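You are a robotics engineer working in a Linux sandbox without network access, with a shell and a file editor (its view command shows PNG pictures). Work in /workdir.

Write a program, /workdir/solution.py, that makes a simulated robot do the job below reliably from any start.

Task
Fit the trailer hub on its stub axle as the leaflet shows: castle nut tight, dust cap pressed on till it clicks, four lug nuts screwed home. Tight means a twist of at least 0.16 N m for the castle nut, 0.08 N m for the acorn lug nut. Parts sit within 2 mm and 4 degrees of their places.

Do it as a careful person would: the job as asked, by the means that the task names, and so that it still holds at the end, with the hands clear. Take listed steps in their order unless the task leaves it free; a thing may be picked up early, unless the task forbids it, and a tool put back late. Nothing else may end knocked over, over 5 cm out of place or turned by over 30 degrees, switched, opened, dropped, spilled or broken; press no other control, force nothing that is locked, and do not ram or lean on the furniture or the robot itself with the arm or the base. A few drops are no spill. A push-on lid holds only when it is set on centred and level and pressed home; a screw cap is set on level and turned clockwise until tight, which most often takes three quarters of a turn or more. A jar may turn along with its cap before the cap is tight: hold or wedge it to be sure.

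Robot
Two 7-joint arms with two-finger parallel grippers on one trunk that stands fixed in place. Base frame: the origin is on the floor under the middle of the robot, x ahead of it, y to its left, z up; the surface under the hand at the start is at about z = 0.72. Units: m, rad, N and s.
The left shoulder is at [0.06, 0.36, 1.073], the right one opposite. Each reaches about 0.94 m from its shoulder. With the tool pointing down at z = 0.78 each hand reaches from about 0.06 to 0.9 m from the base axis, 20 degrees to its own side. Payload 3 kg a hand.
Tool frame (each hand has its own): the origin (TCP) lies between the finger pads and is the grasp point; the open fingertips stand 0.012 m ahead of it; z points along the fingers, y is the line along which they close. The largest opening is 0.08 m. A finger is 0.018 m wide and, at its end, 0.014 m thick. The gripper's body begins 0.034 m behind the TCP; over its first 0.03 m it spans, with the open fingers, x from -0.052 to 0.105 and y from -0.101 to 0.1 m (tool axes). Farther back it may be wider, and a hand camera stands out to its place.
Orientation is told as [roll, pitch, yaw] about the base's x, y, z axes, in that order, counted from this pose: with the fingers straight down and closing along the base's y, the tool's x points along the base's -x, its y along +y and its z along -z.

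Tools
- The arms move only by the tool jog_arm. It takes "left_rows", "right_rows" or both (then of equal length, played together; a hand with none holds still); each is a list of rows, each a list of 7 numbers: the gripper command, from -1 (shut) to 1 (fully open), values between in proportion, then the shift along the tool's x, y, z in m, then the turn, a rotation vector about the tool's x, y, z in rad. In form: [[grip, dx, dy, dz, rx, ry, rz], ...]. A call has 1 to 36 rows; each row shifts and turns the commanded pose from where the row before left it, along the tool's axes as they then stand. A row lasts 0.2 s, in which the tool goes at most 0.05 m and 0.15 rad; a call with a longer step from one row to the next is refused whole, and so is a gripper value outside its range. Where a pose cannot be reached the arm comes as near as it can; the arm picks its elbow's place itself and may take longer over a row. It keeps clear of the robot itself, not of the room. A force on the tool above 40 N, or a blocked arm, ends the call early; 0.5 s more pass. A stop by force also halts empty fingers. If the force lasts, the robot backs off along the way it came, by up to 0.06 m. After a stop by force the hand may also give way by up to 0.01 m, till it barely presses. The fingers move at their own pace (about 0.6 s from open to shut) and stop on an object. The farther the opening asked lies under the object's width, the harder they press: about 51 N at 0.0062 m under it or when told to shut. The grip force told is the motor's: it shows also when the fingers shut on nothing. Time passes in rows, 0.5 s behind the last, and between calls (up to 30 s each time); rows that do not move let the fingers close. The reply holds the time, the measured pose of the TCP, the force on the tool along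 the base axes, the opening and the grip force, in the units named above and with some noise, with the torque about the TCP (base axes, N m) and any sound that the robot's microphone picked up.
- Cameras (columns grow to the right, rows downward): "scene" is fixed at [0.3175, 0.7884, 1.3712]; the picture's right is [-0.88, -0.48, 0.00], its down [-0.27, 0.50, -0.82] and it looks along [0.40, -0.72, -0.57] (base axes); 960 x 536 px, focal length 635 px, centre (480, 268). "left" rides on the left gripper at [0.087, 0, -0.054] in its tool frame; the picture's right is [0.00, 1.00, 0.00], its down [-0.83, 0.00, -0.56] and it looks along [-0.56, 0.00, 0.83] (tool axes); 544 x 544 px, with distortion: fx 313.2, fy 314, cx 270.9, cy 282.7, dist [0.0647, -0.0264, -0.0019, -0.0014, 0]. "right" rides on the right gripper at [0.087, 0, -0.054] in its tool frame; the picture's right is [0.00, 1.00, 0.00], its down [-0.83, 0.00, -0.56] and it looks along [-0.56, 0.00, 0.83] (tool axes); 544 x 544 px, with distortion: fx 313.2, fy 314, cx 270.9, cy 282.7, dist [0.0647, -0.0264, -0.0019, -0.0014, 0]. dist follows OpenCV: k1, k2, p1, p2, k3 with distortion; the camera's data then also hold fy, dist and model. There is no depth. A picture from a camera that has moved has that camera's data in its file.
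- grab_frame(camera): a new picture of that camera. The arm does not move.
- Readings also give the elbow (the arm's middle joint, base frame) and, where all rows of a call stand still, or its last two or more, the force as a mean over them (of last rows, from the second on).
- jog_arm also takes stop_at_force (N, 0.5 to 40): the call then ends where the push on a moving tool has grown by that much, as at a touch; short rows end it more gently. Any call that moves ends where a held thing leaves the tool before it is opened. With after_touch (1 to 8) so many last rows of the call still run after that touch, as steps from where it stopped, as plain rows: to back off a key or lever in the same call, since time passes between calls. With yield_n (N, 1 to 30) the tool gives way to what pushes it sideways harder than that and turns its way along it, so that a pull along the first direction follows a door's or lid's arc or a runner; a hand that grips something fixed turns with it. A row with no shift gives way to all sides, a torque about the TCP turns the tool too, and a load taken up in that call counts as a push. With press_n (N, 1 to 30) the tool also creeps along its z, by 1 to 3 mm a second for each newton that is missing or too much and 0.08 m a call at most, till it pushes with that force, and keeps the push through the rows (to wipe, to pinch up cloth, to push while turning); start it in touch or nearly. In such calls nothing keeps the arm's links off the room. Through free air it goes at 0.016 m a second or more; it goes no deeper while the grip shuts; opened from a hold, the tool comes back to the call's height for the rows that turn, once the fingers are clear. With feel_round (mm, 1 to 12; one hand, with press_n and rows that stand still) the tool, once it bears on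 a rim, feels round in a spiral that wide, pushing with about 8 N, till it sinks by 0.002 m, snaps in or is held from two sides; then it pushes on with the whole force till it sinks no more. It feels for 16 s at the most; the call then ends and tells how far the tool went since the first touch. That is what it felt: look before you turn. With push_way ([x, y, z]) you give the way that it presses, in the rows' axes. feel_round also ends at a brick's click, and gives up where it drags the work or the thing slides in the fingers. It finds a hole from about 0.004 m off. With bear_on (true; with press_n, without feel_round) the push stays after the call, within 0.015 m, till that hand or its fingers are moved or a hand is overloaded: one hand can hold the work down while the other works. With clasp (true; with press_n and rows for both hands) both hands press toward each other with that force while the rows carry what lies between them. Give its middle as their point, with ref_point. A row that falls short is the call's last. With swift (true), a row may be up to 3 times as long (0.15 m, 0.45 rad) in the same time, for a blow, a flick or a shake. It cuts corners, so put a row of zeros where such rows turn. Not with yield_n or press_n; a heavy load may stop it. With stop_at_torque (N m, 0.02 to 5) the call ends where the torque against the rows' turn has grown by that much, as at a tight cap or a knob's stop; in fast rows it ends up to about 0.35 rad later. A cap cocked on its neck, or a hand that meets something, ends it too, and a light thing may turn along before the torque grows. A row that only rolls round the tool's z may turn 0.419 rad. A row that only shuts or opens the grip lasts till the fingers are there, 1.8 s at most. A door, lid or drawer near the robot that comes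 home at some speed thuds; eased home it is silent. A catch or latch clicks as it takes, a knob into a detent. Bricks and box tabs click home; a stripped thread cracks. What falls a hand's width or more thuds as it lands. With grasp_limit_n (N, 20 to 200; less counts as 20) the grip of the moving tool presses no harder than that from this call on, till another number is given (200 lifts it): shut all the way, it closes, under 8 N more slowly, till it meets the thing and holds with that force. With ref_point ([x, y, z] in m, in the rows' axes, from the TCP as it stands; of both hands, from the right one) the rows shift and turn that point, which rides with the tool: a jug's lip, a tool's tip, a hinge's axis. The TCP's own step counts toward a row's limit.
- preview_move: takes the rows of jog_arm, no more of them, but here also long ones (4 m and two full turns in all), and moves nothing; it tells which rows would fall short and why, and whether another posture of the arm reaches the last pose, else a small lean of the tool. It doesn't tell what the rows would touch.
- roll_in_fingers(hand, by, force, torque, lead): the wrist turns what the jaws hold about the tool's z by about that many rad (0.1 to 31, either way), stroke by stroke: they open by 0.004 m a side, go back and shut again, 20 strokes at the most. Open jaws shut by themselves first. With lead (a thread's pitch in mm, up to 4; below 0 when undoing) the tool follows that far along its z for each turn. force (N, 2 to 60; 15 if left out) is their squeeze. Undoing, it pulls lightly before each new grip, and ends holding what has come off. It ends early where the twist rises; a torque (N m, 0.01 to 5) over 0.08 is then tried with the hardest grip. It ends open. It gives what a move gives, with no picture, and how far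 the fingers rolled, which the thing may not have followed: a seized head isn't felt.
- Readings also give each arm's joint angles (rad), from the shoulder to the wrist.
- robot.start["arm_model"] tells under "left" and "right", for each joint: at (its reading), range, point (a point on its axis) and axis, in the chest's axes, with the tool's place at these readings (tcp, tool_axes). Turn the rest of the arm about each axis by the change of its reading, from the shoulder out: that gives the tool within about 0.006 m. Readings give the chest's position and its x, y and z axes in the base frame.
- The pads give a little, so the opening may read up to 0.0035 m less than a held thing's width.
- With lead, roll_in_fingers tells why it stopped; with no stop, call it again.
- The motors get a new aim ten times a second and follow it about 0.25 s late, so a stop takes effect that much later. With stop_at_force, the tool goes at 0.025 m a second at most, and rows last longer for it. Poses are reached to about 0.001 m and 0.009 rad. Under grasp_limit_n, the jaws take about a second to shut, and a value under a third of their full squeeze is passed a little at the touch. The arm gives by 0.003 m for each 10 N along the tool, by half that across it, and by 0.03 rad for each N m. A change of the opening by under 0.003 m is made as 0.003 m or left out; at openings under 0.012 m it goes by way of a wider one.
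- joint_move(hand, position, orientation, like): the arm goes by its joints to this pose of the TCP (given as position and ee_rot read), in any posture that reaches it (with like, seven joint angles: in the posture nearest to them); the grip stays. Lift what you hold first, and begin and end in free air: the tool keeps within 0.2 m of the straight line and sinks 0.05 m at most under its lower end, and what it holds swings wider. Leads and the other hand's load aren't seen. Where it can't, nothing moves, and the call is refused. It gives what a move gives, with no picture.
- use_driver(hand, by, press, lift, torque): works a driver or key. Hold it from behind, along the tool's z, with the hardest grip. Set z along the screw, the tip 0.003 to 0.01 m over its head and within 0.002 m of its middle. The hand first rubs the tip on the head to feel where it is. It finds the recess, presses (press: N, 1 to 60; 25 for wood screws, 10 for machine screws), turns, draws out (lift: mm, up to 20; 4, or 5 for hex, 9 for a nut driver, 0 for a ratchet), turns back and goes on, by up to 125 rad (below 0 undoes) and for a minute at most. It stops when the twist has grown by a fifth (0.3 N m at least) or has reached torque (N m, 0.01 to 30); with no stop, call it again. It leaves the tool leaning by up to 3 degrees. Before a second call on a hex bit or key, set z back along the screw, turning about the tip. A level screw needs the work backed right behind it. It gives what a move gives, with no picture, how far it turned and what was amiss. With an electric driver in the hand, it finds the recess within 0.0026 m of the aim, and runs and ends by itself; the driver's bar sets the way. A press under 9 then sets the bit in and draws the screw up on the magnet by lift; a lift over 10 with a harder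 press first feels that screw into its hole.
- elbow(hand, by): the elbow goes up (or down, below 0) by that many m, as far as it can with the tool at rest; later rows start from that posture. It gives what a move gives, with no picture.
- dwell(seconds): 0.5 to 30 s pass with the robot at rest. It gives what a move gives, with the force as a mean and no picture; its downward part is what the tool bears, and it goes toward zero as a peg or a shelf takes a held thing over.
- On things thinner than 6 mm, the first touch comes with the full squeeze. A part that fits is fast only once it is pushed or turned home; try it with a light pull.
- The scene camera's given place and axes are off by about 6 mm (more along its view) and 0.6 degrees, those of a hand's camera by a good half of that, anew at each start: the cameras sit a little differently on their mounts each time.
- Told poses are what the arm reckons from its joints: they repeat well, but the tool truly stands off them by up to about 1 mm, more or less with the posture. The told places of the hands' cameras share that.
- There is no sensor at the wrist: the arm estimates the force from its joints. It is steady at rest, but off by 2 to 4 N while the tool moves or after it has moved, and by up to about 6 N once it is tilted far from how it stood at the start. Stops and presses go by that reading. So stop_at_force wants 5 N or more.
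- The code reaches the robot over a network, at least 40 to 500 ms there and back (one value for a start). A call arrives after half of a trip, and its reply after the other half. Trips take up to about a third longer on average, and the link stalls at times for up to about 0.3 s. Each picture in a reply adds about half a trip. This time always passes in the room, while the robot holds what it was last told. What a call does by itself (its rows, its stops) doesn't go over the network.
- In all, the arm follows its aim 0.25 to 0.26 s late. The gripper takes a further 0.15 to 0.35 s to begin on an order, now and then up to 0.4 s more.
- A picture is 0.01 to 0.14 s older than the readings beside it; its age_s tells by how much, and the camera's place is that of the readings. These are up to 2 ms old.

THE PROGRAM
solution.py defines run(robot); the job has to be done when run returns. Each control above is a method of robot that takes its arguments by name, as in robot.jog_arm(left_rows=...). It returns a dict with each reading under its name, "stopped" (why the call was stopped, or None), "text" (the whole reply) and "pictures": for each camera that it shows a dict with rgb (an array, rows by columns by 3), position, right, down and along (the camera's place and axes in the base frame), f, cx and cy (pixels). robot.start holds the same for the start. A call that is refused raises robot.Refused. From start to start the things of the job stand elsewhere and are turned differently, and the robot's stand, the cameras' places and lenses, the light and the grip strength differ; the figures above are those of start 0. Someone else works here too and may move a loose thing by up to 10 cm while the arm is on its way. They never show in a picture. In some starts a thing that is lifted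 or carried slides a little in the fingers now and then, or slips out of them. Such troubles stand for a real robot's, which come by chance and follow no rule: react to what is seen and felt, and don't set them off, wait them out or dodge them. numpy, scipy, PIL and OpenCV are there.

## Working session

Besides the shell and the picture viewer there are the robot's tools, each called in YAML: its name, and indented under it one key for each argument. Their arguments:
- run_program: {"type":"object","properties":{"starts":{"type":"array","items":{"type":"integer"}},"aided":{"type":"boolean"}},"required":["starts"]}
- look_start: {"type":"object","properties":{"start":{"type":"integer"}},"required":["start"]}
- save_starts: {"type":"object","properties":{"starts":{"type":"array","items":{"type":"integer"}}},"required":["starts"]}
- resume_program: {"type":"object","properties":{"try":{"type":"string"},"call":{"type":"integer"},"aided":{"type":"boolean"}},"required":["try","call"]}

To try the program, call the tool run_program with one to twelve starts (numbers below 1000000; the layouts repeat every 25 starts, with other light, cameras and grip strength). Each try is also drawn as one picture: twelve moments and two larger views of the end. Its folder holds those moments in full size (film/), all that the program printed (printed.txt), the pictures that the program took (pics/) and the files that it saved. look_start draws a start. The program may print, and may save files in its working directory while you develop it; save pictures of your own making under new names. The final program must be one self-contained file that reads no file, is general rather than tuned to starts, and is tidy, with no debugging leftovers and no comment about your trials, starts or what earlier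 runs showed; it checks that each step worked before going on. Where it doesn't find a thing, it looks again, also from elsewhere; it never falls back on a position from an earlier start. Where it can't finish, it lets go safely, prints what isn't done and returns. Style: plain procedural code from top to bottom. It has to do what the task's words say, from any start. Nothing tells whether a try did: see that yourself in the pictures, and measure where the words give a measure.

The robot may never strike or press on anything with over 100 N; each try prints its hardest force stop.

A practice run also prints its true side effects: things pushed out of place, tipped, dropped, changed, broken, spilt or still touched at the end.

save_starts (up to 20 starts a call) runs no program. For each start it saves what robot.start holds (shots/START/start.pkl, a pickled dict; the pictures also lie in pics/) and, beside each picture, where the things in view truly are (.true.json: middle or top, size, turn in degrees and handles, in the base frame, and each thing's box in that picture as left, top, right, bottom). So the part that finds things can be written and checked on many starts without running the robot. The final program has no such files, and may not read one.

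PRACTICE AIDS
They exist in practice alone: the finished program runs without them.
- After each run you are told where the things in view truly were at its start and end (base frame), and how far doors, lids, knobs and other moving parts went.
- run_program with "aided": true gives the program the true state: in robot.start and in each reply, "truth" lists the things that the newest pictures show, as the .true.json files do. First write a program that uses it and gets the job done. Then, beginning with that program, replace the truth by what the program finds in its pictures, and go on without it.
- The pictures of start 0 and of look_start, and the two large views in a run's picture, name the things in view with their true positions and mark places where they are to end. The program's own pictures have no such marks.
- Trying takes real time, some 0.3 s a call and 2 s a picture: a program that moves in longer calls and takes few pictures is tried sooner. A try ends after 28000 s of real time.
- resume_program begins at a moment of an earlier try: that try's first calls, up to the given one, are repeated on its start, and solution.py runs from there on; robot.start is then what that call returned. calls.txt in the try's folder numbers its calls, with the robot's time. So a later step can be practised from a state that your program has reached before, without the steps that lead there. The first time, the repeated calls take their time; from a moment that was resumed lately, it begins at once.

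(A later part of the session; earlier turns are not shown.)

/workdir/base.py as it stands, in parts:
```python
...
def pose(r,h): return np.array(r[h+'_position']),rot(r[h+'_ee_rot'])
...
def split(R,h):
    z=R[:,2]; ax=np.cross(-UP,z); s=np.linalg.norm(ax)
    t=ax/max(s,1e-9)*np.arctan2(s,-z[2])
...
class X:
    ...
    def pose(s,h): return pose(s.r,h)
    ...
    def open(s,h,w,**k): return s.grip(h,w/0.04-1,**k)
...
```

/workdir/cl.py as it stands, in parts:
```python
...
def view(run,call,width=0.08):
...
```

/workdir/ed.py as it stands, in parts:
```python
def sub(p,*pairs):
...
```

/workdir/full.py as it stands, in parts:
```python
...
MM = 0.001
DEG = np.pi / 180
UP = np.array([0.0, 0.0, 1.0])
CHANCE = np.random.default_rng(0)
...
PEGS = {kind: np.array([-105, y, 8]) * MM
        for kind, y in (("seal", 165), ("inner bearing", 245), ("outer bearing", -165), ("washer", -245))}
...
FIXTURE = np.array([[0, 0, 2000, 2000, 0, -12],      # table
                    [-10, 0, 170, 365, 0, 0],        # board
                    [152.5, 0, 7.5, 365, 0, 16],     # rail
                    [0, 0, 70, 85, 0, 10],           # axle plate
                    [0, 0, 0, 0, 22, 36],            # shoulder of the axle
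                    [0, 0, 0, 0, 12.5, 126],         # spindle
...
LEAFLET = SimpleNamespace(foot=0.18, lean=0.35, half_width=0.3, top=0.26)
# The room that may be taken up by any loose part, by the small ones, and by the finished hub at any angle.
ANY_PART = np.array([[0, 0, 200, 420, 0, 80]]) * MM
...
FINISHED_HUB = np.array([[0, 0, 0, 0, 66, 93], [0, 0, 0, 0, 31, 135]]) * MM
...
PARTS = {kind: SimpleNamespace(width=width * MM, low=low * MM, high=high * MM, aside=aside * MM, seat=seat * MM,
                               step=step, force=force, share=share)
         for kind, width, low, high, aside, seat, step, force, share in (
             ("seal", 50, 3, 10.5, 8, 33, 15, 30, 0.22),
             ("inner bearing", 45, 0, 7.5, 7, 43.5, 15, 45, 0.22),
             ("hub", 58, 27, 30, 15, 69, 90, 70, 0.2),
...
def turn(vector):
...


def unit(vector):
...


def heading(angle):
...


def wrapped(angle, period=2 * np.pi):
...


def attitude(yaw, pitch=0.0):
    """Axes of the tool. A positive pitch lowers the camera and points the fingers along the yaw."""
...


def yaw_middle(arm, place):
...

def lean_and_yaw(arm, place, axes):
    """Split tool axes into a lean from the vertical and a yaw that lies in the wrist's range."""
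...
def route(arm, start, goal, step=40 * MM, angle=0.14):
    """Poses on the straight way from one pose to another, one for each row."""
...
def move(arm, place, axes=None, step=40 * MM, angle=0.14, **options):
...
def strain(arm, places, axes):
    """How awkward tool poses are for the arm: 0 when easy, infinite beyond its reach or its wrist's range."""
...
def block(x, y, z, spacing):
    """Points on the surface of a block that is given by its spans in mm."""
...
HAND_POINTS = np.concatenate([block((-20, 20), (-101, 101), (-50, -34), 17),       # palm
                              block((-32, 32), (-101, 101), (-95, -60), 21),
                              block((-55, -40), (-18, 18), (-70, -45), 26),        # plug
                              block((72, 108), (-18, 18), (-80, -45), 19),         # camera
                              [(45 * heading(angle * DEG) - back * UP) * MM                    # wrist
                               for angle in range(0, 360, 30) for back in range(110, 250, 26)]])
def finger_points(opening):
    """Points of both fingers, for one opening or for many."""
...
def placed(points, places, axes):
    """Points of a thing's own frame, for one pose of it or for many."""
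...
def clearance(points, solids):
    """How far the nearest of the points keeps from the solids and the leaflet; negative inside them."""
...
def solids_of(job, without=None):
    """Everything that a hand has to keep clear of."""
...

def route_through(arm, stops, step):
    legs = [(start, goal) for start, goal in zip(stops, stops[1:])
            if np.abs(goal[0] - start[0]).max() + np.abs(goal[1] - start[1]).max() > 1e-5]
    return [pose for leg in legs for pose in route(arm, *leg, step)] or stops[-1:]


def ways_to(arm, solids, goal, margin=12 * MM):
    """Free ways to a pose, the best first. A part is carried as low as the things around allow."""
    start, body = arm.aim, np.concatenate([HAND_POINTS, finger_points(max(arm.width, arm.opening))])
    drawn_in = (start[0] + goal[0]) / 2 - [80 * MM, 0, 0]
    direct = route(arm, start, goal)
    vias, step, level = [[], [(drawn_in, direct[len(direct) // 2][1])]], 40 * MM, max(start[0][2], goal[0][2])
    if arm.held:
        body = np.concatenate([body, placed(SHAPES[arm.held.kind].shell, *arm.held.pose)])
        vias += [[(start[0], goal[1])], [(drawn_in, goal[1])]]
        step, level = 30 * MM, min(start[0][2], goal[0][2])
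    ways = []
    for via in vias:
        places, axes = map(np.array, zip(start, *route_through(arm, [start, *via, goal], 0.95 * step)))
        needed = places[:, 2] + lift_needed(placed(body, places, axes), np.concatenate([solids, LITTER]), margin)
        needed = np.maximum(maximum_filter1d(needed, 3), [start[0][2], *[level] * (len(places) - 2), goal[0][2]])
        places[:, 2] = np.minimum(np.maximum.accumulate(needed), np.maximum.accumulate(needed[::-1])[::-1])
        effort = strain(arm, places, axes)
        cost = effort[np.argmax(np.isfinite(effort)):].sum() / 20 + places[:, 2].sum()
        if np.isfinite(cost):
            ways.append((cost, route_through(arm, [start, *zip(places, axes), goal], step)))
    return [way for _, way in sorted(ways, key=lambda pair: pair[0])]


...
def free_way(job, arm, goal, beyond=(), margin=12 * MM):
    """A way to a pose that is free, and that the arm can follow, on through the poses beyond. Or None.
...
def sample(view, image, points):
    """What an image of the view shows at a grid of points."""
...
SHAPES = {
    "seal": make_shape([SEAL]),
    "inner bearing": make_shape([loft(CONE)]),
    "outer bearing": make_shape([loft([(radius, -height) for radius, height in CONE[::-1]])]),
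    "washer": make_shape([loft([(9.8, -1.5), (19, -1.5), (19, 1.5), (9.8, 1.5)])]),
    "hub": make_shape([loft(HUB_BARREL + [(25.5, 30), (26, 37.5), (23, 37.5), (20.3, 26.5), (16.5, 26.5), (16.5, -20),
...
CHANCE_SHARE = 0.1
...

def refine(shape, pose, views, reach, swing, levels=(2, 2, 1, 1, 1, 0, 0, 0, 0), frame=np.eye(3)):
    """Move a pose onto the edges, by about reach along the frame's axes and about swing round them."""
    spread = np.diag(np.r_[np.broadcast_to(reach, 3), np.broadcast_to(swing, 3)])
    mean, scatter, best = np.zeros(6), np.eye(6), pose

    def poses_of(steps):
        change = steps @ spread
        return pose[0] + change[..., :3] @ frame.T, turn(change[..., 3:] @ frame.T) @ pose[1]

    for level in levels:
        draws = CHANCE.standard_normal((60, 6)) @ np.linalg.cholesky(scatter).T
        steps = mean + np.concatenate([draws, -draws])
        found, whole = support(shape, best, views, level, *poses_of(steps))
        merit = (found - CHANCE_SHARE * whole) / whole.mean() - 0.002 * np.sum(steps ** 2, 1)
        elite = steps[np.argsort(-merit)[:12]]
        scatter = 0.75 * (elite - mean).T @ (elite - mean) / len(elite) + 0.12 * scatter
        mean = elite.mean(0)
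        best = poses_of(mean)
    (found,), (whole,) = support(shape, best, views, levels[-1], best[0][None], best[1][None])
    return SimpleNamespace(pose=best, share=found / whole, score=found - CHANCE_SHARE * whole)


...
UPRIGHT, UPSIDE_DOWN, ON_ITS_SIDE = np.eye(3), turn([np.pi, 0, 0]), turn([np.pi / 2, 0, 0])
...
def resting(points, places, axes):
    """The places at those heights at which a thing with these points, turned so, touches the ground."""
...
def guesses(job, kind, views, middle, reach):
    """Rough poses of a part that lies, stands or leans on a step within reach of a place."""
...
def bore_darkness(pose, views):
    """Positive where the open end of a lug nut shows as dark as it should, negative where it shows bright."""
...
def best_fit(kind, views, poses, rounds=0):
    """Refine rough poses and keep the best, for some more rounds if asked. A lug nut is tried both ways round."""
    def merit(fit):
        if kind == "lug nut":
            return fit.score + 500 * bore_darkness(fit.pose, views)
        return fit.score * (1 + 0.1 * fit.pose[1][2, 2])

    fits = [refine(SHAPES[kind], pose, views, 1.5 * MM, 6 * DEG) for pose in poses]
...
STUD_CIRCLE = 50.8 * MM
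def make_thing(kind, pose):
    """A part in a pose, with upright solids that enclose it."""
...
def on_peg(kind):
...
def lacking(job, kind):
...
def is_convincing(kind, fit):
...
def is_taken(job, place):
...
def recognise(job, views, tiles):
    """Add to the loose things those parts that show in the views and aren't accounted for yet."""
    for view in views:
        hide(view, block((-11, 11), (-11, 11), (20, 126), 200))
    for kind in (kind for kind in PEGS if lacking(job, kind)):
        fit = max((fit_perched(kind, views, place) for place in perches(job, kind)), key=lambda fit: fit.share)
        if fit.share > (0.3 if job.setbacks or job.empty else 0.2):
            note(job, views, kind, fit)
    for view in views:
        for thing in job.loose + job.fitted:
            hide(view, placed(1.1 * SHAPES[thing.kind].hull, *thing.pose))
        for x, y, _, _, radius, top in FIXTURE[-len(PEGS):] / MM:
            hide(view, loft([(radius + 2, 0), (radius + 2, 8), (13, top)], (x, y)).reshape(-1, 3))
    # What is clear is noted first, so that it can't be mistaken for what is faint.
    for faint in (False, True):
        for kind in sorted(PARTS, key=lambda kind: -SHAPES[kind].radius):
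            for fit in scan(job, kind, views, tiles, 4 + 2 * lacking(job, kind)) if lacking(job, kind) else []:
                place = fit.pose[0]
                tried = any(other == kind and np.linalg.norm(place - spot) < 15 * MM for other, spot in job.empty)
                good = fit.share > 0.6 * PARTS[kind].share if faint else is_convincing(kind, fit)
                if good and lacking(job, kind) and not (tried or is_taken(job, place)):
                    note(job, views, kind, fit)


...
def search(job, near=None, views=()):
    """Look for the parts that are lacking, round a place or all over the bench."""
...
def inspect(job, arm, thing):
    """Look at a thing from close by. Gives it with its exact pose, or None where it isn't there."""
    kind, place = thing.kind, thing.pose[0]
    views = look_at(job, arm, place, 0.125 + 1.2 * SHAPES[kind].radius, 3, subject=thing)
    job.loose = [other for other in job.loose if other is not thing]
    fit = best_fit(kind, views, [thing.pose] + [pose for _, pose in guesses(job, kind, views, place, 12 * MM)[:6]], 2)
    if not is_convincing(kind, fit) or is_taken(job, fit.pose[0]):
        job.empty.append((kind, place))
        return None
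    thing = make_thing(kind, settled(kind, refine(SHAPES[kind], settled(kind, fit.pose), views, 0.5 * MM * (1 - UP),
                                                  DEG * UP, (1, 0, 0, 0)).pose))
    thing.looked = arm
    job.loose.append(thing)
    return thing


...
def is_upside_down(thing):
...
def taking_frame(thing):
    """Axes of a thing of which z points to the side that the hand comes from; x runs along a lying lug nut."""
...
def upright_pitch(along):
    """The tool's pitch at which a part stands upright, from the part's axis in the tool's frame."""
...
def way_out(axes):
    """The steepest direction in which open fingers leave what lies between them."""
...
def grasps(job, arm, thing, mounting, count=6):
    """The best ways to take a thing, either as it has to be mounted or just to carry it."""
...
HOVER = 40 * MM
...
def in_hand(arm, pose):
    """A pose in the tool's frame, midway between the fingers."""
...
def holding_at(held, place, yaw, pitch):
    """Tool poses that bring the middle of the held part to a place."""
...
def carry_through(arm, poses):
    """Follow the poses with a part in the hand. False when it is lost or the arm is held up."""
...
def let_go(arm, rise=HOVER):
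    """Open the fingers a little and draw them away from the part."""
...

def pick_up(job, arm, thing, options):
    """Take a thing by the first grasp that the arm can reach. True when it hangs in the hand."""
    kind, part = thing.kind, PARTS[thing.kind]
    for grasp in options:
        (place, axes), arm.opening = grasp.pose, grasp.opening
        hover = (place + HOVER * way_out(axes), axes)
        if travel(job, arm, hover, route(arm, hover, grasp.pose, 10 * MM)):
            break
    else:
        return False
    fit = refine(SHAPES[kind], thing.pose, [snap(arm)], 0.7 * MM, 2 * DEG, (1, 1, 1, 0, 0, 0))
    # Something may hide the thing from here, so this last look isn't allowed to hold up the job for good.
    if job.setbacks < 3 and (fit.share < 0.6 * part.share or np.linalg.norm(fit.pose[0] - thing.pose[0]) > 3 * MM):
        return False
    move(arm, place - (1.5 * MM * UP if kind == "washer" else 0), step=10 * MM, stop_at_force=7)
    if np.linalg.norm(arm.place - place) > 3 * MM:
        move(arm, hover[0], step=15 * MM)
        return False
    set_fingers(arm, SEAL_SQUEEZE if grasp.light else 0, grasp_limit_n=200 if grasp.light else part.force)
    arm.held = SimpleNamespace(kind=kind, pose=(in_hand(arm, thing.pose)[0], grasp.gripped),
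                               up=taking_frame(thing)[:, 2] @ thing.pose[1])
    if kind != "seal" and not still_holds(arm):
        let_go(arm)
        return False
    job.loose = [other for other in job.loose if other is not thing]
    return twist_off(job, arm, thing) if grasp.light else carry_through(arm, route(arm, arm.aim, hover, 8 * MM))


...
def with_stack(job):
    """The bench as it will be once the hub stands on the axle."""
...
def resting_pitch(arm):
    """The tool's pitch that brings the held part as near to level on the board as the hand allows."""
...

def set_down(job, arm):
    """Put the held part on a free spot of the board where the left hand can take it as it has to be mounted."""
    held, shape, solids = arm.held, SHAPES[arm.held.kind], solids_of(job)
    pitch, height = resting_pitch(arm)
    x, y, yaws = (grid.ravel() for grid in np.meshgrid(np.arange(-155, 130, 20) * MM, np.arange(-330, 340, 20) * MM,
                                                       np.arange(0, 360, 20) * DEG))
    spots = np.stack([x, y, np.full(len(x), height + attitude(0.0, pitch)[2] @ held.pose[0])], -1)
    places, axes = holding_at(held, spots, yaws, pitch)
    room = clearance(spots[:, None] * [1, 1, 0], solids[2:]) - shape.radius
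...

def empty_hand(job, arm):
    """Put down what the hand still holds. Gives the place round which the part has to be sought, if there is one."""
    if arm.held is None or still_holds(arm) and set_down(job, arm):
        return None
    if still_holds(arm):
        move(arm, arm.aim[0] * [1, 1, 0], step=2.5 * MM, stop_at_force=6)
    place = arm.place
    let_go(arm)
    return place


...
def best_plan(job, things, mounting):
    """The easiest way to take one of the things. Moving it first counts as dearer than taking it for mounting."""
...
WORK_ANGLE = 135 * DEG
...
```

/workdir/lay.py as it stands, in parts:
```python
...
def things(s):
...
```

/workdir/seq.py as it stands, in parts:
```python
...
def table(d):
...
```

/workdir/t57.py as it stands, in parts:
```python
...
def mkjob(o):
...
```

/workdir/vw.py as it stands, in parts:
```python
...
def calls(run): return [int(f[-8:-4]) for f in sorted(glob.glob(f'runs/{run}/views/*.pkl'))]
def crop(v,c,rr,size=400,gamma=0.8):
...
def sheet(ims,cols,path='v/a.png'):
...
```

```bash
cd /workdir && cat ed.py && cat > p52.py <<'E'
from ed import sub
sub('src/a_head.py','''# The room that may be taken up by any loose part''','''# In front of this line a part that slips out of the fingers might roll off the table.
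SAFE_FRONT = -115 * MM
# The room that may be taken up by any loose part''')
sub('src/c_plan.py','''def route_through(arm, stops, step):''','''def exposure(places):
    """How far places lie in front of the safe line."""
    return np.maximum(SAFE_FRONT - places[..., 0], 0)


def body_of(arm):
    """Points of the hand and of what it holds, in the tool's frame."""
    load = [placed(SHAPES[arm.held.kind].shell, *arm.held.pose)] if arm.held else []
    return np.concatenate([HAND_POINTS, finger_points(max(arm.width, arm.opening)), *load])


def route_through(arm, stops, step):''',
'''    """Free ways to a pose, the best first. A part is carried as low as the things around allow."""
    start, body = arm.aim, np.concatenate([HAND_POINTS, finger_points(max(arm.width, arm.opening))])
''','''    """Free ways to a pose, the best first. A part is carried low, and well away from the table's edge."""
    start, body = arm.aim, body_of(arm)
''',
'''        body = np.concatenate([body, placed(SHAPES[arm.held.kind].shell, *arm.held.pose)])
''','',
'''        cost = effort[np.argmax(np.isfinite(effort)):].sum() / 20 + places[:, 2].sum()
''','''        cost = (effort[np.argmax(np.isfinite(effort)):].sum() / 20 + places[:, 2].sum()
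                + 15 * exposure(places).sum() * bool(arm.held))
''')
sub('src/f_fit.py','''def refine(shape, pose''','''def rated(pose, found, whole):
    return SimpleNamespace(pose=pose, found=found, whole=whole, share=found / whole, score=found - CHANCE_SHARE * whole)


def refine(shape, pose''',
'''    return SimpleNamespace(pose=best, share=found / whole, score=found - CHANCE_SHARE * whole)
''','''    return rated(best, found, whole)


def view_by_view(shape, pose, views):
    """Rate a pose while letting each view be a little off, as the arm's reckoning is from posture to posture."""
    fits = [refine(shape, pose, [view], 0.7 * MM, 0, (1, 0, 0)) for view in views]
    return rated(pose, 0.95 * sum(fit.found for fit in fits), 1 + sum(fit.whole for fit in fits))
''')
sub('src/g_find.py','''    if kind == "lug nut":
        place, axes = max(fits, key=lambda fit: fit.score).pose
''','''    if kind == "lug nut":
        place, axes = max(fits, key=lambda fit: fit.score).pose
        fits = [fit for fit in fits if abs(fit.pose[1][:, 2] @ axes[:, 2]) > 0.9]
''')
sub('src/h_things.py','''                tried = any(other == kind and np.linalg.norm(place - spot) < 15 * MM for other, spot in job.empty)
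                good = fit.share > 0.6 * PARTS[kind].share if faint else is_convincing(kind, fit)
                if good and lacking(job, kind) and not (tried or is_taken(job, place)):
''','''                misses = sum(other == kind and np.linalg.norm(place - spot) < 15 * MM for other, spot in job.empty)
                good = fit.share > 0.6 * PARTS[kind].share if faint else is_convincing(kind, fit)
                if good and misses < (1 if faint else 3) and lacking(job, kind) and not is_taken(job, place):
''',
'''    if not is_convincing(kind, fit) or is_taken(job, fit.pose[0]):
''','''    if not is_convincing(kind, view_by_view(SHAPES[kind], fit.pose, views)) or is_taken(job, fit.pose[0]):
''')
sub('src/i_grasp.py','''def pick_up(job, arm, thing, options):''','''def way_up(job, arm, top):
    """The way on which a part is lifted. Near the table's edge it turns inward as soon as there is room."""
    place, axes = arm.aim
    for inward in exposure(place) * np.array([1, 0.6, 0.3]):
        for share in (0.1, 0.4, 0.6):
            bend, end = (place + share * (top - place), axes), (top + [inward, 0, 0], axes)
            places = np.linspace(bend[0], end[0], 20)
            if (clearance(placed(body_of(arm), places, axes), solids_of(job)).min() > 2.5 * MM
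                    and strain(arm, *end) < max(1, strain(arm, *bend))):
                return route_through(arm, [arm.aim, bend, end], 8 * MM)
    return route(arm, arm.aim, (top, axes), 8 * MM)


def pick_up(job, arm, thing, options):''',
'''carry_through(arm, route(arm, arm.aim, hover, 8 * MM))''','''carry_through(arm, way_up(job, arm, hover[0]))''')
s=open('src/i_grasp.py').read()
a=s.index('def set_down(job, arm):'); b=s.index('def empty_hand(')
s=s[:a]+'''def resting_places(job, arm):
    """Tool poses that put the held part on a free spot of the board, with the part as it then lies; the best first.

    There the left hand has to be able to take it as it has to be mounted.
    """
    held, shape, solids = arm.held, SHAPES[arm.held.kind], solids_of(job)
    pitch, height = resting_pitch(arm)
    x, y, yaws = (grid.ravel() for grid in np.meshgrid(np.arange(-155, 130, 20) * MM, np.arange(-330, 340, 20) * MM,
                                                       np.arange(0, 360, 20) * DEG))
    spots = np.stack([x, y, np.full(len(x), height + attitude(0.0, pitch)[2] @ held.pose[0])], -1)
    places, axes = holding_at(held, spots, yaws, pitch)
    room = clearance(spots[:, None] * [1, 1, 0], solids[2:]) - shape.radius
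    cost = (strain(arm, places, axes) + 2 * np.linalg.norm(places - arm.place, axis=1)
            + 2 * np.maximum(0, 1 - room / (35 * MM)) + 20 * exposure(spots)
            + 0.1 * np.abs(lean_and_yaw(arm, places, axes)[1] - lean_and_yaw(arm, *arm.aim)[1]))
    if held.kind == "lug nut":
        domes = axes @ held.pose[1][:, 2]
        again = attitude(np.arctan2(domes[:, 1], domes[:, 0]), -45 * DEG)
    else:
        again = attitude(yaw_middle(job.left, spots))
    cost += 2 * strain(job.left, spots, again)
    cost[(room < 10 * MM) | (x - 0.8 * shape.radius < -180 * MM) | (np.abs(y) + shape.radius > 360 * MM)] = np.inf
    found = []
    for best in np.argsort(cost)[:np.isfinite(cost).sum()][:400]:
        goal, thing = (places[best], axes[best]), make_thing(held.kind, (spots[best], axes[best] @ held.pose[1]))
        if len(found) < 40 and clearance(placed(HAND_POINTS, *goal), solids) > 2.5 * MM:
            level = taking_frame(thing)[2, 2] > 0.995 and not is_upside_down(thing)
            found += [(cost[best] + grasp.cost, goal, thing)
                      for grasp in grasps(with_stack(job), job.left, thing, level, 1)]
    return [choice[1:] for choice in sorted(found, key=lambda choice: choice[0])]


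def set_down(job, arm):
    """Put the held part on the board, and count it among the loose things."""
    for goal, thing in resting_places(job, arm):
        hover = (goal[0] + 25 * MM * UP, goal[1])
        way = free_way(job, arm, hover, route(arm, hover, goal, 10 * MM))
        if way:
            if not carry_through(arm, way):
                return False
            move(arm, goal[0], step=2.5 * MM, stop_at_force=6)
            job.loose.append(thing)
            let_go(arm)
            return True
    return False


'''+s[b:]
open('src/i_grasp.py','w').write(s)
E
python p52.py && cat src/*.py > full.py && awk 'length>120' full.py; cat > t58.py <<'E'
from t57 import *
import time
np.set_printoptions(precision=0,suppress=True,linewidth=200)
rng=np.random.default_rng(1)
def hold(job,arm,t,g):
    arm.place,arm.axes=g.pose; arm.aim=g.pose; arm.width=PARTS[t.kind].width; arm.opening=0
    arm.held=SimpleNamespace(kind=t.kind,pose=(in_hand(arm,t.pose)[0],g.gripped),up=taking_frame(t)[:,2]@t.pose[1])
for oy,kind,p,a in [(0.12,'lug nut',(-197,-371,-1.5),25),(0.12,'lug nut',(-152,17,10.5),-166),(0.12,'lug nut',(-205,-5,-1.5),90),(0.02,'lug nut',(-197,-7,-1.5),24),(0.02,'lug nut',(-193,-89,-1.5),180),
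      (0.02,'lug nut',(62,-299,10.5),-90),(0.17,'lug nut',(107,-288,10.5),-151),(0.17,'lug nut',(115,34,10.5),-26),(0.12,'lug nut',(-173,-257,10.5),136),(0.12,'lug nut',(-144,52,10.5),-90),(0.12,'lug nut',(-115,0,10.5),-90),
      (0.02,'castle nut',(-142,-364,7.5),0),(0.02,'dust cap',(119,-222,17),0),(0.12,'dust cap',(-176,-178,17),0),(0.17,'dust cap',(-160,-8,17),0),(0.02,'hub',(56,-300,38),20)]:
    job=mkjob([0.765,oy,0.732])
    if kind!='lug nut': job.unknown=FINISHED_HUB[:kind!='hub']
    t=make_thing(kind,(np.array(p)*MM,turn(UP*a*DEG)@(ON_ITS_SIDE if kind=='lug nut' else UPRIGHT)))
    for step in range(3):
        plan=best_plan(job,[t],True); arm=plan.arm
        if not plan.options: print(kind,p,'NO GRASP'); break
        g=plan.options[0]; hold(job,arm,t,g); up=way_up(job,arm,g.pose[0]+HOVER*way_out(g.pose[1])); arm.place,arm.axes=arm.aim=up[-1]
        s=f"{oy} {kind} {t.pose[0]*1e3} {arm.name[0]} m={plan.mounting} c={plan.cost:.2f} up {[tuple(int(v) for v in (q[0][[0,2]]*1e3).round()) for q in up[::3]+up[-1:]]}"
        t0=time.time()
        if plan.mounting:
            goal=holding_at(arm.held,(STUD_CIRCLE*heading(WORK_ANGLE)+0.1055*UP) if kind=='lug nut' else 0.161*UP,WORK_ANGLE-np.pi if kind=='lug nut' else 0,upright_pitch(arm.held.pose[1][:,2]))
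        else:
            goal,t=resting_places(job,arm)[0]; goal=(goal[0]+0.025*UP,goal[1])
        w=ways_to(arm,solids_of(job),goal,8*MM); 
        print(s,'| min x %.0f max z %.0f'%(min(q[0][0] for q in w[0])*1e3,max(q[0][2] for q in w[0])*1e3) if w else 'NOWAY','%.1fs'%(time.time()-t0)); arm.held=None
        if plan.mounting: break
E
export OMP_NUM_THREADS=1 OPENBLAS_NUM_THREADS=1; python t58.py
```

```text
def sub(p,*pairs):
    p='/workdir/'+p; s=open(p).read()
    for a,b in zip(pairs[::2],pairs[1::2]):
        assert s.count(a)==1,(p,a,s.count(a)); s=s.replace(a,b)
    open(p,'w').write(s)
def subdef(p,name,new):
    import re
    p='/workdir/'+p; s=open(p).read(); m=re.search(r'^def '+name+r'\(.*?(?=^\n\n\S|\Z)',s,re.S|re.M); assert m,name
    open(p,'w').write(s[:m.start()]+new.strip('\n')+'\n'+s[m.end():]) if new else open(p,'w').write(s[:m.start()]+s[m.end():].lstrip('\n'))
0.12 lug nut [-197. -371.   -2.] r m=False c=1.35 up [(-197, 10), (-182, 23), (-160, 29), (-137, 36), (-115, 42), (-115, 42)] | min x -115 max z 44 1.0s
0.12 lug nut [ -15. -170.   11.] l m=True c=0.40 up [(-15, 20), (-15, 42), (-15, 56)] | min x -107 max z 146 0.0s
0.12 lug nut [-152.   17.   10.] r m=False c=1.32 up [(-152, 17), (-141, 35), (-130, 53), (-130, 53)] | min x -130 max z 56 1.1s
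0.12 lug nut [ -15. -170.   11.] l m=True c=0.38 up [(-15, 20), (-15, 42), (-15, 56)] | min x -107 max z 146 0.0s
0.12 lug nut [-205.   -5.   -2.] r m=False c=1.34 up [(-205, 5), (-192, 23), (-178, 41), (-178, 41)] | min x -178 max z 109 0.8s
0.12 lug nut [ -35. -170.   11.] l m=True c=0.38 up [(-35, 20), (-35, 42), (-35, 56)] | min x -117 max z 144 0.0s
0.02 lug nut [-197.   -7.   -2.] r m=False c=1.72 up [(-197, 12), (-183, 27), (-162, 37), (-148, 44)] | min x -155 max z 51 1.6s
0.02 lug nut [-155.  -10.   10.] l m=True c=0.39 up [(-155, 21), (-148, 42), (-143, 57)] | min x -143 max z 120 0.0s
0.02 lug nut [-193.  -89.   -2.] l m=False c=1.33 up [(-193, 9), (-179, 21), (-158, 28), (-136, 34), (-115, 41), (-115, 41)] | min x -135 max z 98 0.8s
0.02 lug nut [-135.  -50.   11.] l m=True c=0.35 up [(-135, 20), (-125, 38), (-115, 56), (-115, 56)] | min x -115 max z 116 0.0s
0.02 lug nut [  62. -299.   10.] r m=False c=1.42 up [(62, 19), (62, 40), (62, 54)] | min x -115 max z 46 0.6s
0.02 lug nut [-115.   10.   11.] l m=True c=0.37 up [(-115, 20), (-115, 42), (-115, 56)] | min x -115 max z 116 0.0s
0.17 lug nut [ 107. -288.   10.] r m=False c=1.89 up [(107, 20), (107, 42), (107, 56)] | min x -24 max z 45 0.8s
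0.17 lug nut [   5. -250.   10.] l m=True c=0.44 up [(5, 21), (5, 43), (5, 57)] | min x -98 max z 151 0.0s
lug nut (115, 34, 10.5) NO GRASP
0.12 lug nut [-173. -257.   10.] l m=True c=0.92 up [(-173, 20), (-158, 35), (-143, 51), (-138, 56)] | min x -133 max z 157 0.0s
0.12 lug nut [-144.   52.   10.] l m=True c=0.37 up [(-144, 20), (-130, 38), (-115, 56), (-115, 56)] | min x -115 max z 116 0.0s
0.12 lug nut [-115.    0.   10.] l m=True c=0.38 up [(-115, 20), (-115, 42), (-115, 56)] | min x -115 max z 116 0.0s
0.02 castle nut [-142. -364.    8.] r m=False c=1.39 up [(-142, 18), (-128, 37), (-115, 55), (-115, 55)] | min x -135 max z 47 1.1s
0.02 castle nut [-135.  -90.    8.] l m=True c=0.12 up [(-135, 18), (-125, 36), (-115, 54), (-115, 54)] | min x -115 max z 167 0.0s
0.02 dust cap [ 119. -222.   17.] r m=False c=1.45 up [(119, 29), (119, 53), (119, 61)] | min x -135 max z 123 2.1s
0.02 dust cap [-135.  -10.   17.] l m=True c=0.16 up [(-135, 27), (-130, 44), (-115, 62), (-115, 62)] | min x -115 max z 166 0.0s
0.12 dust cap [-176. -178.   17.] l m=True c=0.03 up [(-176, 26), (-156, 38), (-135, 50), (-115, 62), (-115, 62)] | min x -102 max z 166 0.0s
0.17 dust cap [-160.   -8.   17.] l m=True c=0.04 up [(-160, 26), (-147, 44), (-133, 62), (-133, 62)] | min x -133 max z 166 0.0sTraceback (most recent call last):
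  File "/workdir/t58.py", line 23, in <module>
    goal,t=resting_places(job,arm)[0]; goal=(goal[0]+0.025*UP,goal[1])
           ~~~~~~~~~~~~~~~~~~~~~~~^^^
IndexError: list index out of range
```

```bash
cd /workdir && cat > t59.py <<'E'
from t57 import *
import time
np.set_printoptions(precision=0,suppress=True,linewidth=200)
def hold(job,arm,t,g):
    arm.place,arm.axes=g.pose; arm.aim=g.pose; arm.width=PARTS[t.kind].width; arm.opening=0
    arm.held=SimpleNamespace(kind=t.kind,pose=(in_hand(arm,t.pose)[0],g.gripped),up=taking_frame(t)[:,2]@t.pose[1])
rng=np.random.default_rng(2); import collections; N=collections.Counter(); XS=collections.defaultdict(list)
for trial in range(150):
    kind=list(PARTS)[trial%8] if trial<64 else rng.choice(['lug nut','lug nut','castle nut','dust cap','hub']); oy=rng.choice([0.02,0.07,0.12,0.17]); job=mkjob([0.765,oy,0.732])
    order=list(PARTS).index(kind); job.unknown=FINISHED_HUB[:2*(order>2)]
    job.loose=[make_thing(k,on_peg(k)) for k in PEGS if list(PARTS).index(k)>order]
    def drop(k):
        while True:
            p=np.array([rng.uniform(-200,110),rng.uniform(-390,390) if k!='hub' else rng.uniform(50,390),0])*MM
            ax=turn(UP*rng.uniform(0,6.3))@(ON_ITS_SIDE if k=='lug nut' else UPRIGHT)
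            if clearance(p[None],np.concatenate([FIXTURE[2:],FINISHED_HUB]+[t.solids for t in job.loose]))>SHAPES[k].radius+0.008: return make_thing(k,(resting(SHAPES[k].hull,p,ax),ax))
    for k in ['hub','castle nut','dust cap']+['lug nut']*3:
        if list(PARTS).index(k)>order or k=='lug nut': job.loose.append(drop(k))
    t=drop(kind); job.loose.append(t); seq=''
    for step in range(4):
        plan=best_plan(job,[t],True); arm=plan.arm
        if not plan.options: seq+='?'; break
        if plan.mounting: seq+='M'; break
        job.loose=[x for x in job.loose if x is not t]
        g=plan.options[0]; hold(job,arm,t,g); up=way_up(job,arm,g.pose[0]+HOVER*way_out(g.pose[1])); arm.place,arm.axes=arm.aim=up[-1]
        t0=time.time(); R=resting_places(job,arm); dt=time.time()-t0; arm.held=None
        if not R: seq+='X'; break
        t=R[0][1]; job.loose.append(t); seq+=arm.name[0]; XS[kind].append(round(t.pose[0][0]*1e3))
        if dt>6: print('slow',kind,dt)
    N[kind,seq]+=1
    if 'X' in seq or len(seq)>2: print(kind,oy,seq,t.pose[0]*1e3)
print(sorted(N.items())); print({k:sorted(v) for k,v in XS.items()})
E
export OMP_NUM_THREADS=1 OPENBLAS_NUM_THREADS=1; time python t59.py 2>&1 | sed 's/np.str_//g'
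```

```text
[(('castle nut', 'M'), 18), (('castle nut', 'rM'), 4), (('dust cap', 'M'), 14), (('dust cap', 'rM'), 10), (('hub', 'M'), 29), (('inner bearing', 'M'), 5), (('inner bearing', 'rM'), 3), (('lug nut', 'M'), 12), (('lug nut', 'lM'), 17), (('lug nut', 'rM'), 14), (('outer bearing', '?'), 1), (('outer bearing', 'M'), 4), (('outer bearing', 'lM'), 1), (('outer bearing', 'rM'), 2), (('seal', 'M'), 6), (('seal', 'rM'), 2), (('washer', 'M'), 7), (('washer', 'rM'), 1)]
{'outer bearing': [-135, -135, 45], 'dust cap': [-135, -135, -135, -135, -135, -135, -135, -135, -135, -135], 'lug nut': [-135, -135, -135, -135, -135, -115, -115, -115, -115, -95, -95, -75, -55, -55, -55, -35, -35, -35, -35, -35, -35, -15, -15, -15, -15, -15, -15, 5, 5, 5, 25], 'seal': [-135, -135], 'inner bearing': [-155, -135, -15], 'castle nut': [-135, -135, -135, -115], 'washer': [-135]}
real	1m47.182s
user	1m46.371s
sys	0m0.780s
```

```bash
cd /workdir && cat > t60.py <<'E'
import glob,re,numpy as np
from vw import *
import cl
cases=[]
for f in sorted(glob.glob('runs/04*/ev.txt')):
    if '048_' in f or '050_' in f: continue
    for l in open(f):
        m=re.search(r'close lug nut fit\[\((.*?)\) tilt(\d+) dir([-\d]+) sh([-\d.]+) sc([-\d]+)\] (\d) views\s+TRUE (?:d\((.*?)\))?',l)
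        if m and m[7] and np.linalg.norm(eval(m[7]))<8:
            t,d=int(m[2])*DEG,int(m[3])*DEG
            cases.append((f[5:-7],int(l.split()[0]),np.array(eval(m[1]))*MM,np.sin(t)*heading(d)+np.cos(t)*UP,int(m[6])))
job=SimpleNamespace(setbacks=0); bad=0; low=[]
for run,c,p,z,n in cases:
    try: vs=[load(run,k) for k in [k for k in calls(run) if k<=c][-n:]]
    except Exception: continue
    f=best_fit('lug nut',vs,[q for _,q in guesses(job,'lug nut',vs,p+CHANCE.uniform(-2,2,3)*MM,12*MM)[:6]],2); r=view_by_view(SHAPES['lug nut'],f.pose,vs); low.append(round(float(r.share),3))
    if f.pose[1][:,2]@z<0.97 or np.linalg.norm(f.pose[0]-p)>2*MM: print(run,c,z,f.pose[1][:,2],(f.pose[0]-p)*1e3,'%.2f'%f.share)
print(len(low),sorted(low)[:8])
vs=[cl.view('417',c) for c in (680,683,686)]
for k in range(4):
    f=best_fit('lug nut',vs,[q for _,q in guesses(job,'lug nut',vs,np.array([7,-230.6,10.5])*MM+CHANCE.uniform(-2,2,3)*MM,12*MM)[:6]],2); r=view_by_view(SHAPES['lug nut'],f.pose,vs); print(f.pose[0]*1e3,f.pose[1][:,2],'%.3f %.3f %.0f'%(f.share,r.share,r.score))
E
export OMP_NUM_THREADS=1 OPENBLAS_NUM_THREADS=1; time python t60.py
```

```text
043_start178 103 [-0.97 -0.26 -0.02] [-0.97 -0.26  0.02] [ 3.29  0.79 -2.59] 0.19
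043_start186 591 [-0.97  0.21  0.1 ] [ 0.95 -0.26 -0.2 ] [1.4  0.25 0.16] 0.20
045_start207 724 [-0.99 -0.16 -0.02] [0.99 0.16 0.  ] [1.73 0.37 0.3 ] 0.23
327 [0.192, 0.202, 0.203, 0.203, 0.21, 0.217, 0.218, 0.22]
[   6.19 -231.76   10.77] [-0.98 -0.13  0.13] 0.133 0.178 125
[   6.16 -231.58   10.8 ] [-0.98 -0.15  0.13] 0.130 0.178 125
[   6.07 -231.73   10.99] [-0.98 -0.13  0.15] 0.129 0.173 118
[   6.18 -231.91   10.77] [-0.98 -0.12  0.13] 0.130 0.172 114
real	2m41.512s
user	2m43.951s
sys	0m1.200s
```

```bash
cd /workdir && cat > t61.py <<'E'
from vw import *
job=SimpleNamespace(setbacks=0); ims=[]; S=SHAPES['lug nut']
import re
for run,c in (('043_start186',591),('045_start207',724)):
    l=next(l for l in open(f'runs/{run}/ev.txt') if l.startswith(f'{c} ') and 'close' in l); print(l.strip())
    p=np.array(eval(re.search(r'fit\[\((.*?)\)',l)[1]))*MM
    vs=[load(run,k) for k in [k for k in calls(run) if k<=c][-3:]]
    for k in range(3):
        f=best_fit('lug nut',vs,[q for _,q in guesses(job,'lug nut',vs,p+CHANCE.uniform(-2,2,3)*MM,12*MM)[:6]],2)
        g=max([refine(S,(f.pose[0]-d*MM*f.pose[1][:,2],f.pose[1]@UPSIDE_DOWN),vs,MM,4*DEG) for d in (0,2,4)],key=lambda f:f.score)
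        for h in (f,g): print('  ',h.pose[0]*1e3,h.pose[1][:,2],'sc %.0f dark %.0f own %.0f'%(h.score,500*bore_darkness(h.pose,vs),view_by_view(S,h.pose,vs).score))
    for v in vs: im,M=crop(v,p,0.025); ims.append(im)
sheet(ims,3)
E
export OMP_NUM_THREADS=1 OPENBLAS_NUM_THREADS=1; python t61.py
```

```text
591 1013s       close lug nut fit[(-156.0,-287.6,10.6) tilt84 dir168 sh0.22 sc183] 3 views  TRUE d(-0.0,-0.4,-0.6) y-99 t90
   [-156.13 -287.38   10.79] [-0.97  0.21  0.13] sc 179 dark 0 own 205
   [-154.6  -287.39   10.72] [ 0.95 -0.25 -0.2 ] sc 184 dark -24 own 192
   [-156.11 -287.37   10.74] [-0.97  0.2   0.14] sc 179 dark 0 own 200
   [-154.65 -287.37   10.78] [ 0.94 -0.26 -0.2 ] sc 184 dark -25 own 196
   [-156.13 -287.33   10.79] [-0.97  0.21  0.13] sc 179 dark 0 own 204
   [-154.62 -287.34   10.84] [ 0.95 -0.26 -0.19] sc 185 dark -25 own 191
724 1548s       close lug nut fit[(-13.6,-211.4,9.8) tilt91 dir-171 sh0.21 sc181] 3 views  TRUE d(-0.4,0.4,0.2) y-81 t90
   [ -11.83 -211.05   10.1 ] [0.99 0.16 0.  ] sc 234 dark -70 own 215
   [ -13.72 -211.69   10.06] [-0.99 -0.15 -0.  ] sc 181 dark 0 own 247
   [ -13.42 -211.45    9.73] [-0.98 -0.19 -0.01] sc 165 dark 0 own 241
   [ -11.81 -211.07   10.11] [0.99 0.16 0.01] sc 234 dark -70 own 214
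   [ -13.68 -211.36   10.  ] [-0.99 -0.16 -0.01] sc 193 dark 0 own 260
   [ -11.88 -211.02   10.1 ] [ 0.99  0.16 -0.  ] sc 233 dark -71 own 174
```

View /workdir/v/a.png

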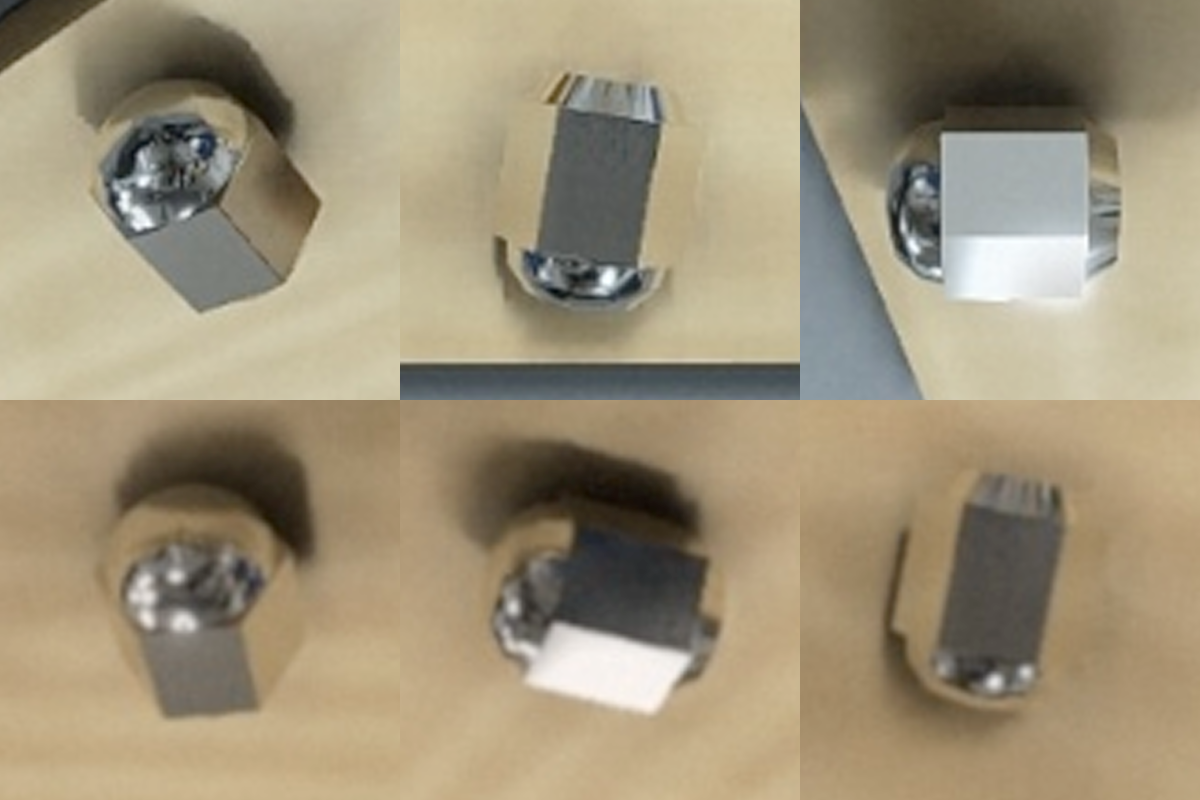

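```bash
cd /workdir && cat > t62.py <<'E'
import glob,re,numpy as np
from vw import *
cases=[]; S=SHAPES['lug nut']
for f in sorted(glob.glob('runs/0[34]*/ev.txt')):
    if '048_' in f or '050_' in f or f<'runs/036': continue
    for l in open(f):
        m=re.search(r'close lug nut fit\[\((.*?)\) tilt(\d+) dir([-\d]+) sh([-\d.]+) sc([-\d]+)\] (\d) views\s+TRUE (?:d\((.*?)\) y([-\d]+) t(\d+))?',l)
        if m and m[7] and np.linalg.norm(eval(m[7]))<8 and 60<int(m[9])<120:
            cases.append((f[5:-7],int(l.split()[0]),np.array(eval(m[1]))*MM,int(m[2])*DEG,int(m[3])*DEG,int(m[6]),int(m[8]),int(m[9])))
job=SimpleNamespace(setbacks=0); out=[]
for run,c,p,t,d,n,yaw,tilt in cases:
    try: vs=[load(run,k) for k in [k for k in calls(run) if k<=c][-n:]]
    except Exception: continue
    ax=turn(UP*(d+np.pi/2))@turn([t,0,0])
    F=[max([refine(S,(p+s*MM*ax[:,2],a),vs,1.5*MM,6*DEG) for s in ss],key=lambda f:f.score) for a,ss in ((ax,(0,)),(ax@UPSIDE_DOWN,(-2,-2)))]
    def bright(pose):
        mouth=placed(block((-3.5,3.5),(-3.5,3.5),(-14,-14),2),*pose); r=[]
        for v in vs:
            x=sample(v,v.light,mouth[None])/100; r.append((float(unit(pose[0]-v.place)@pose[1][:,2]),float(x.mean()),float(x.std()),float(x.max())))
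        return r
    out.append((run,c,wrapped(d-(yaw-90)*DEG)/DEG,[(f.score,view_by_view(S,f.pose,vs).score,bore_darkness(f.pose,vs),bright(f.pose)) for f in F]))
pickle.dump(out,open('t62.pkl','wb'))
E
export OMP_NUM_THREADS=1 OPENBLAS_NUM_THREADS=1; time python t62.py; cat > t63.py <<'E'
import pickle,numpy as np
np.set_printoptions(precision=2,suppress=True,linewidth=200)
o=pickle.load(open('t62.pkl','rb'))
print(len(o),np.histogram([abs(x[2]) for x in o],bins=[0,15,45,75,105,135,165,181])[0])
D=np.array([[a-b for a,b in zip(x[3][0][:3],x[3][1][:3])] for x in o])
for col in (0,1):
  for w in (0,300,500,800,1200,2000,4000):
    m=D[:,col]+w*D[:,2]; print(col,w,np.sort(m)[:8].round(),'sd-normalised',(np.sort(m)[:3]/np.median(m)).round(2))
for i in np.argsort(D[:,0]+1000*D[:,2])[:8]: print(o[i][:2],'%.0f'%o[i][2],D[i],np.array(o[i][3][0][3])[:,0],np.array(o[i][3][1][3]).T.tolist().__repr__()[:0],np.array(o[i][3][1][3])[np.argmax(np.array(o[i][3][1][3])[:,0])])
E
python t63.py
```

```text
337 [304   9   0   0   0   0  24]
0 0 [-125.  -50.  -48.  -42.  -35.  -35.  -32.  -29.] sd-normalised [-1.87 -0.75 -0.72]
0 300 [-83. -14.   4.  11.  13.  19.  21.  23.] sd-normalised [-0.68 -0.12  0.03]
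0 500 [-55.  -7.  10.  16.  22.  22.  25.  28.] sd-normalised [-0.35 -0.05  0.06]
0 800 [-50. -20. -18. -17. -14. -13. -10.  33.] sd-normalised [-0.24 -0.1  -0.09]
0 1200 [-107.  -77.  -76.  -68.  -64.  -64.   42.   44.] sd-normalised [-0.39 -0.28 -0.28]
0 2000 [-222. -195. -190. -177. -174. -155.   15.   50.] sd-normalised [-0.55 -0.49 -0.48]
0 4000 [-507. -491. -472. -451. -446. -383. -105.  -23.] sd-normalised [-0.7  -0.68 -0.66]
1 0 [-70. -65. -49. -40. -29. -28. -26. -24.] sd-normalised [-1.02 -0.95 -0.71]
1 300 [-29.  -8.   1.  11.  11.  14.  16.  16.] sd-normalised [-0.23 -0.07  0.01]
1 500 [-11.  -5.   4.  17.  26.  26.  27.  27.] sd-normalised [-0.07 -0.03  0.03]
1 800 [-52. -40. -16. -13.  -4.   4.  28.  31.] sd-normalised [-0.25 -0.19 -0.07]
1 1200 [-107. -100.  -70.  -70.  -60.  -42.   41.   46.] sd-normalised [-0.39 -0.37 -0.26]
1 2000 [-218. -216. -185. -180. -173. -133.    6.   58.] sd-normalised [-0.54 -0.54 -0.46]
1 4000 [-514. -489. -470. -456. -454. -361. -113.   14.] sd-normalised [-0.71 -0.68 -0.65]
('045_start207', 658) -179 [ 64.21 100.99  -0.14] [ 0.77  0.28 -0.08]  [-0.04  0.58  0.05  0.66]
('045_start207', 680) -180 [ 92.75 109.16  -0.14] [ 0.76  0.27 -0.08]  [-0.07  0.57  0.05  0.66]
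('045_start207', 614) -180 [101.69  78.09  -0.15] [ 0.77  0.28 -0.08]  [-0.04  0.57  0.03  0.63]
('047_start303', 764) -180 [73.16 95.34 -0.11] [ 0.77  0.3  -0.03]  [-0.05  0.72  0.06  0.83]
('045_start207', 702) -179 [96.99 94.1  -0.14] [ 0.76  0.27 -0.07]  [-0.05  0.57  0.04  0.64]
('045_start207', 636) -180 [99.43 57.25 -0.14] [ 0.76  0.27 -0.08]  [-0.03  0.58  0.05  0.68]
('045_start207', 724) 0 [-125.05  -40.5     0.14] [-0.82 -0.31 -0.03]  [0.76 0.64 0.1  0.82]
('049_start302', 863) 0 [11.16 13.03  0.03] [-0.03 -0.56  0.22]  [0.58 0.56 0.2  1.16]
real	1m42.615s
user	1m44.203s
sys	0m2.808s
```

```bash
cd /workdir && cat > t63.py <<'E'
import pickle,numpy as np
np.set_printoptions(precision=2,suppress=True,linewidth=200)
o=pickle.load(open('t62.pkl','rb'))
D=np.array([[a-b for a,b in zip(x[3][0][:3],x[3][1][:3])] for x in o])
for i,x in enumerate(o):
    if abs(x[2])>90: print(x[:2],D[i])
flip=np.array([abs(x[2])>90 and d[2]<0 for x,d in zip(o,D)]); D[flip]*=-1
for col in (0,1):
  for w in (500,800,1200,1600,2000,3000,4000):
    m=D[:,col]+w*D[:,2]; print(col,w,np.sort(m)[:8].round(),(np.sort(m)[:3]/np.median(m)).round(2))
for i in np.argsort(D[:,1]+2000*D[:,2])[:6]: print(o[i][:2],'%.0f'%o[i][2],D[i],'\n',np.array(o[i][3][0][3]).T[:2],'\n',np.array(o[i][3][1][3]).T[:2])
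E
python t63.py
```

```text
('045_start201', 669) [65.09 69.68  0.21]
('045_start201', 691) [94.16 94.57  0.19]
('045_start207', 614) [101.69  78.09  -0.15]
('045_start207', 636) [99.43 57.25 -0.14]
('045_start207', 658) [ 64.21 100.99  -0.14]
('045_start207', 680) [ 92.75 109.16  -0.14]
('045_start207', 702) [96.99 94.1  -0.14]
('045_start226', 603) [4.41 1.93 0.22]
('045_start226', 625) [47.46 58.63  0.12]
('047_start303', 764) [73.16 95.34 -0.11]
('047_start320', 877) [66.93 64.23  0.12]
('047_start320', 897) [83.53 84.11  0.24]
('049_start302', 991) [43.62 60.08  0.23]
('049_start302', 1011) [ 82.26 106.34   0.23]
('049_start302', 1022) [78.15 81.81  0.24]
('049_start305', 892) [108.56 100.34   0.19]
('049_start308', 207) [141.84 143.3    0.26]
('049_start308', 856) [59.39 52.65  0.15]
('049_start308', 878) [69.31 58.66  0.42]
('049_start312', 181) [46.81 70.42  0.12]
('049_start312', 796) [38.36 33.92  0.26]
('049_start312', 818) [115.94 105.62   0.13]
('049_start316', 795) [60.6  39.74  0.22]
('049_start316', 817) [ 99.04 111.92   0.17]
0 500 [-55. -31. -28. -28. -22. -16.   7.  10.] [-0.35 -0.2  -0.18]
0 800 [-14.  10.  13.  17.  18.  20.  33.  36.] [-0.06  0.05  0.06]
0 1200 [42. 44. 48. 55. 59. 62. 64. 64.] [0.15 0.16 0.18]
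0 1600 [38. 49. 55. 71. 73. 82. 83. 90.] [0.11 0.15 0.16]
0 2000 [15. 50. 64. 66. 83. 92. 95. 96.] [0.04 0.13 0.16]
0 3000 [-45.  21.  53.  93.  99. 113. 124. 125.] [-0.08  0.04  0.1 ]
0 4000 [-105.  -23.   56.  103.  121.  127.  139.  143.] [-0.15 -0.03  0.08]
1 500 [-39. -38. -30. -26.  -5.  -4.  11.  17.] [-0.24 -0.24 -0.19]
1 800 [-4.  4. 13. 16. 28. 31. 35. 40.] [-0.02  0.02  0.06]
1 1200 [41. 42. 46. 54. 56. 60. 66. 70.] [0.15 0.15 0.17]
1 1600 [30. 55. 57. 57. 86. 87. 89. 95.] [0.09 0.16 0.17]
1 2000 [  6.  58.  68.  69.  94.  97. 101. 106.] [0.02 0.14 0.17]
1 3000 [-54.  58.  61.  95. 101. 103. 112. 115.] [-0.09  0.1   0.11]
1 4000 [-113.   14.   64.  104.  115.  122.  124.  136.] [-0.16  0.02  0.09]
('045_start202', 750) -31 [133.78 125.29  -0.06] 
 [[0.17 0.8  0.17]
 [1.2  0.51 1.02]] 
 [[-0.16 -0.79 -0.15]
 [ 0.91  0.42  0.75]]
('049_start302', 261) -37 [44.76 52.26  0.  ] 
 [[ 0.2  -0.13  0.44]
 [ 1.6   1.69  0.36]] 
 [[-0.18  0.16 -0.41]
 [ 0.99  0.42  1.42]]
('049_start302', 863) 0 [11.16 13.03  0.03] 
 [[-0.03 -0.56  0.22]
 [ 2.07  0.81  0.77]] 
 [[ 0.04  0.58 -0.2 ]
 [ 1.12  0.56  1.09]]
('047_start314', 213) 2 [35.05  0.2   0.03] 
 [[-0.08 -0.57  0.16]
 [ 2.06  0.72  0.99]] 
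 [[ 0.11  0.6  -0.13]
 [ 1.06  0.54  0.98]]
('045_start202', 761) -30 [62.07 52.29  0.02] 
 [[ 0.12 -0.23  0.37]
 [ 1.43  1.51  0.37]] 
 [[-0.14  0.21 -0.37]
 [ 0.9   0.48  1.2 ]]
('047_start303', 775) 0 [88.57 89.65  0.  ] 
 [[-0.54  0.2   0.74]
 [ 1.83  0.85  0.44]] 
 [[ 0.54 -0.19 -0.74]
 [ 0.5   0.79  0.57]]
```

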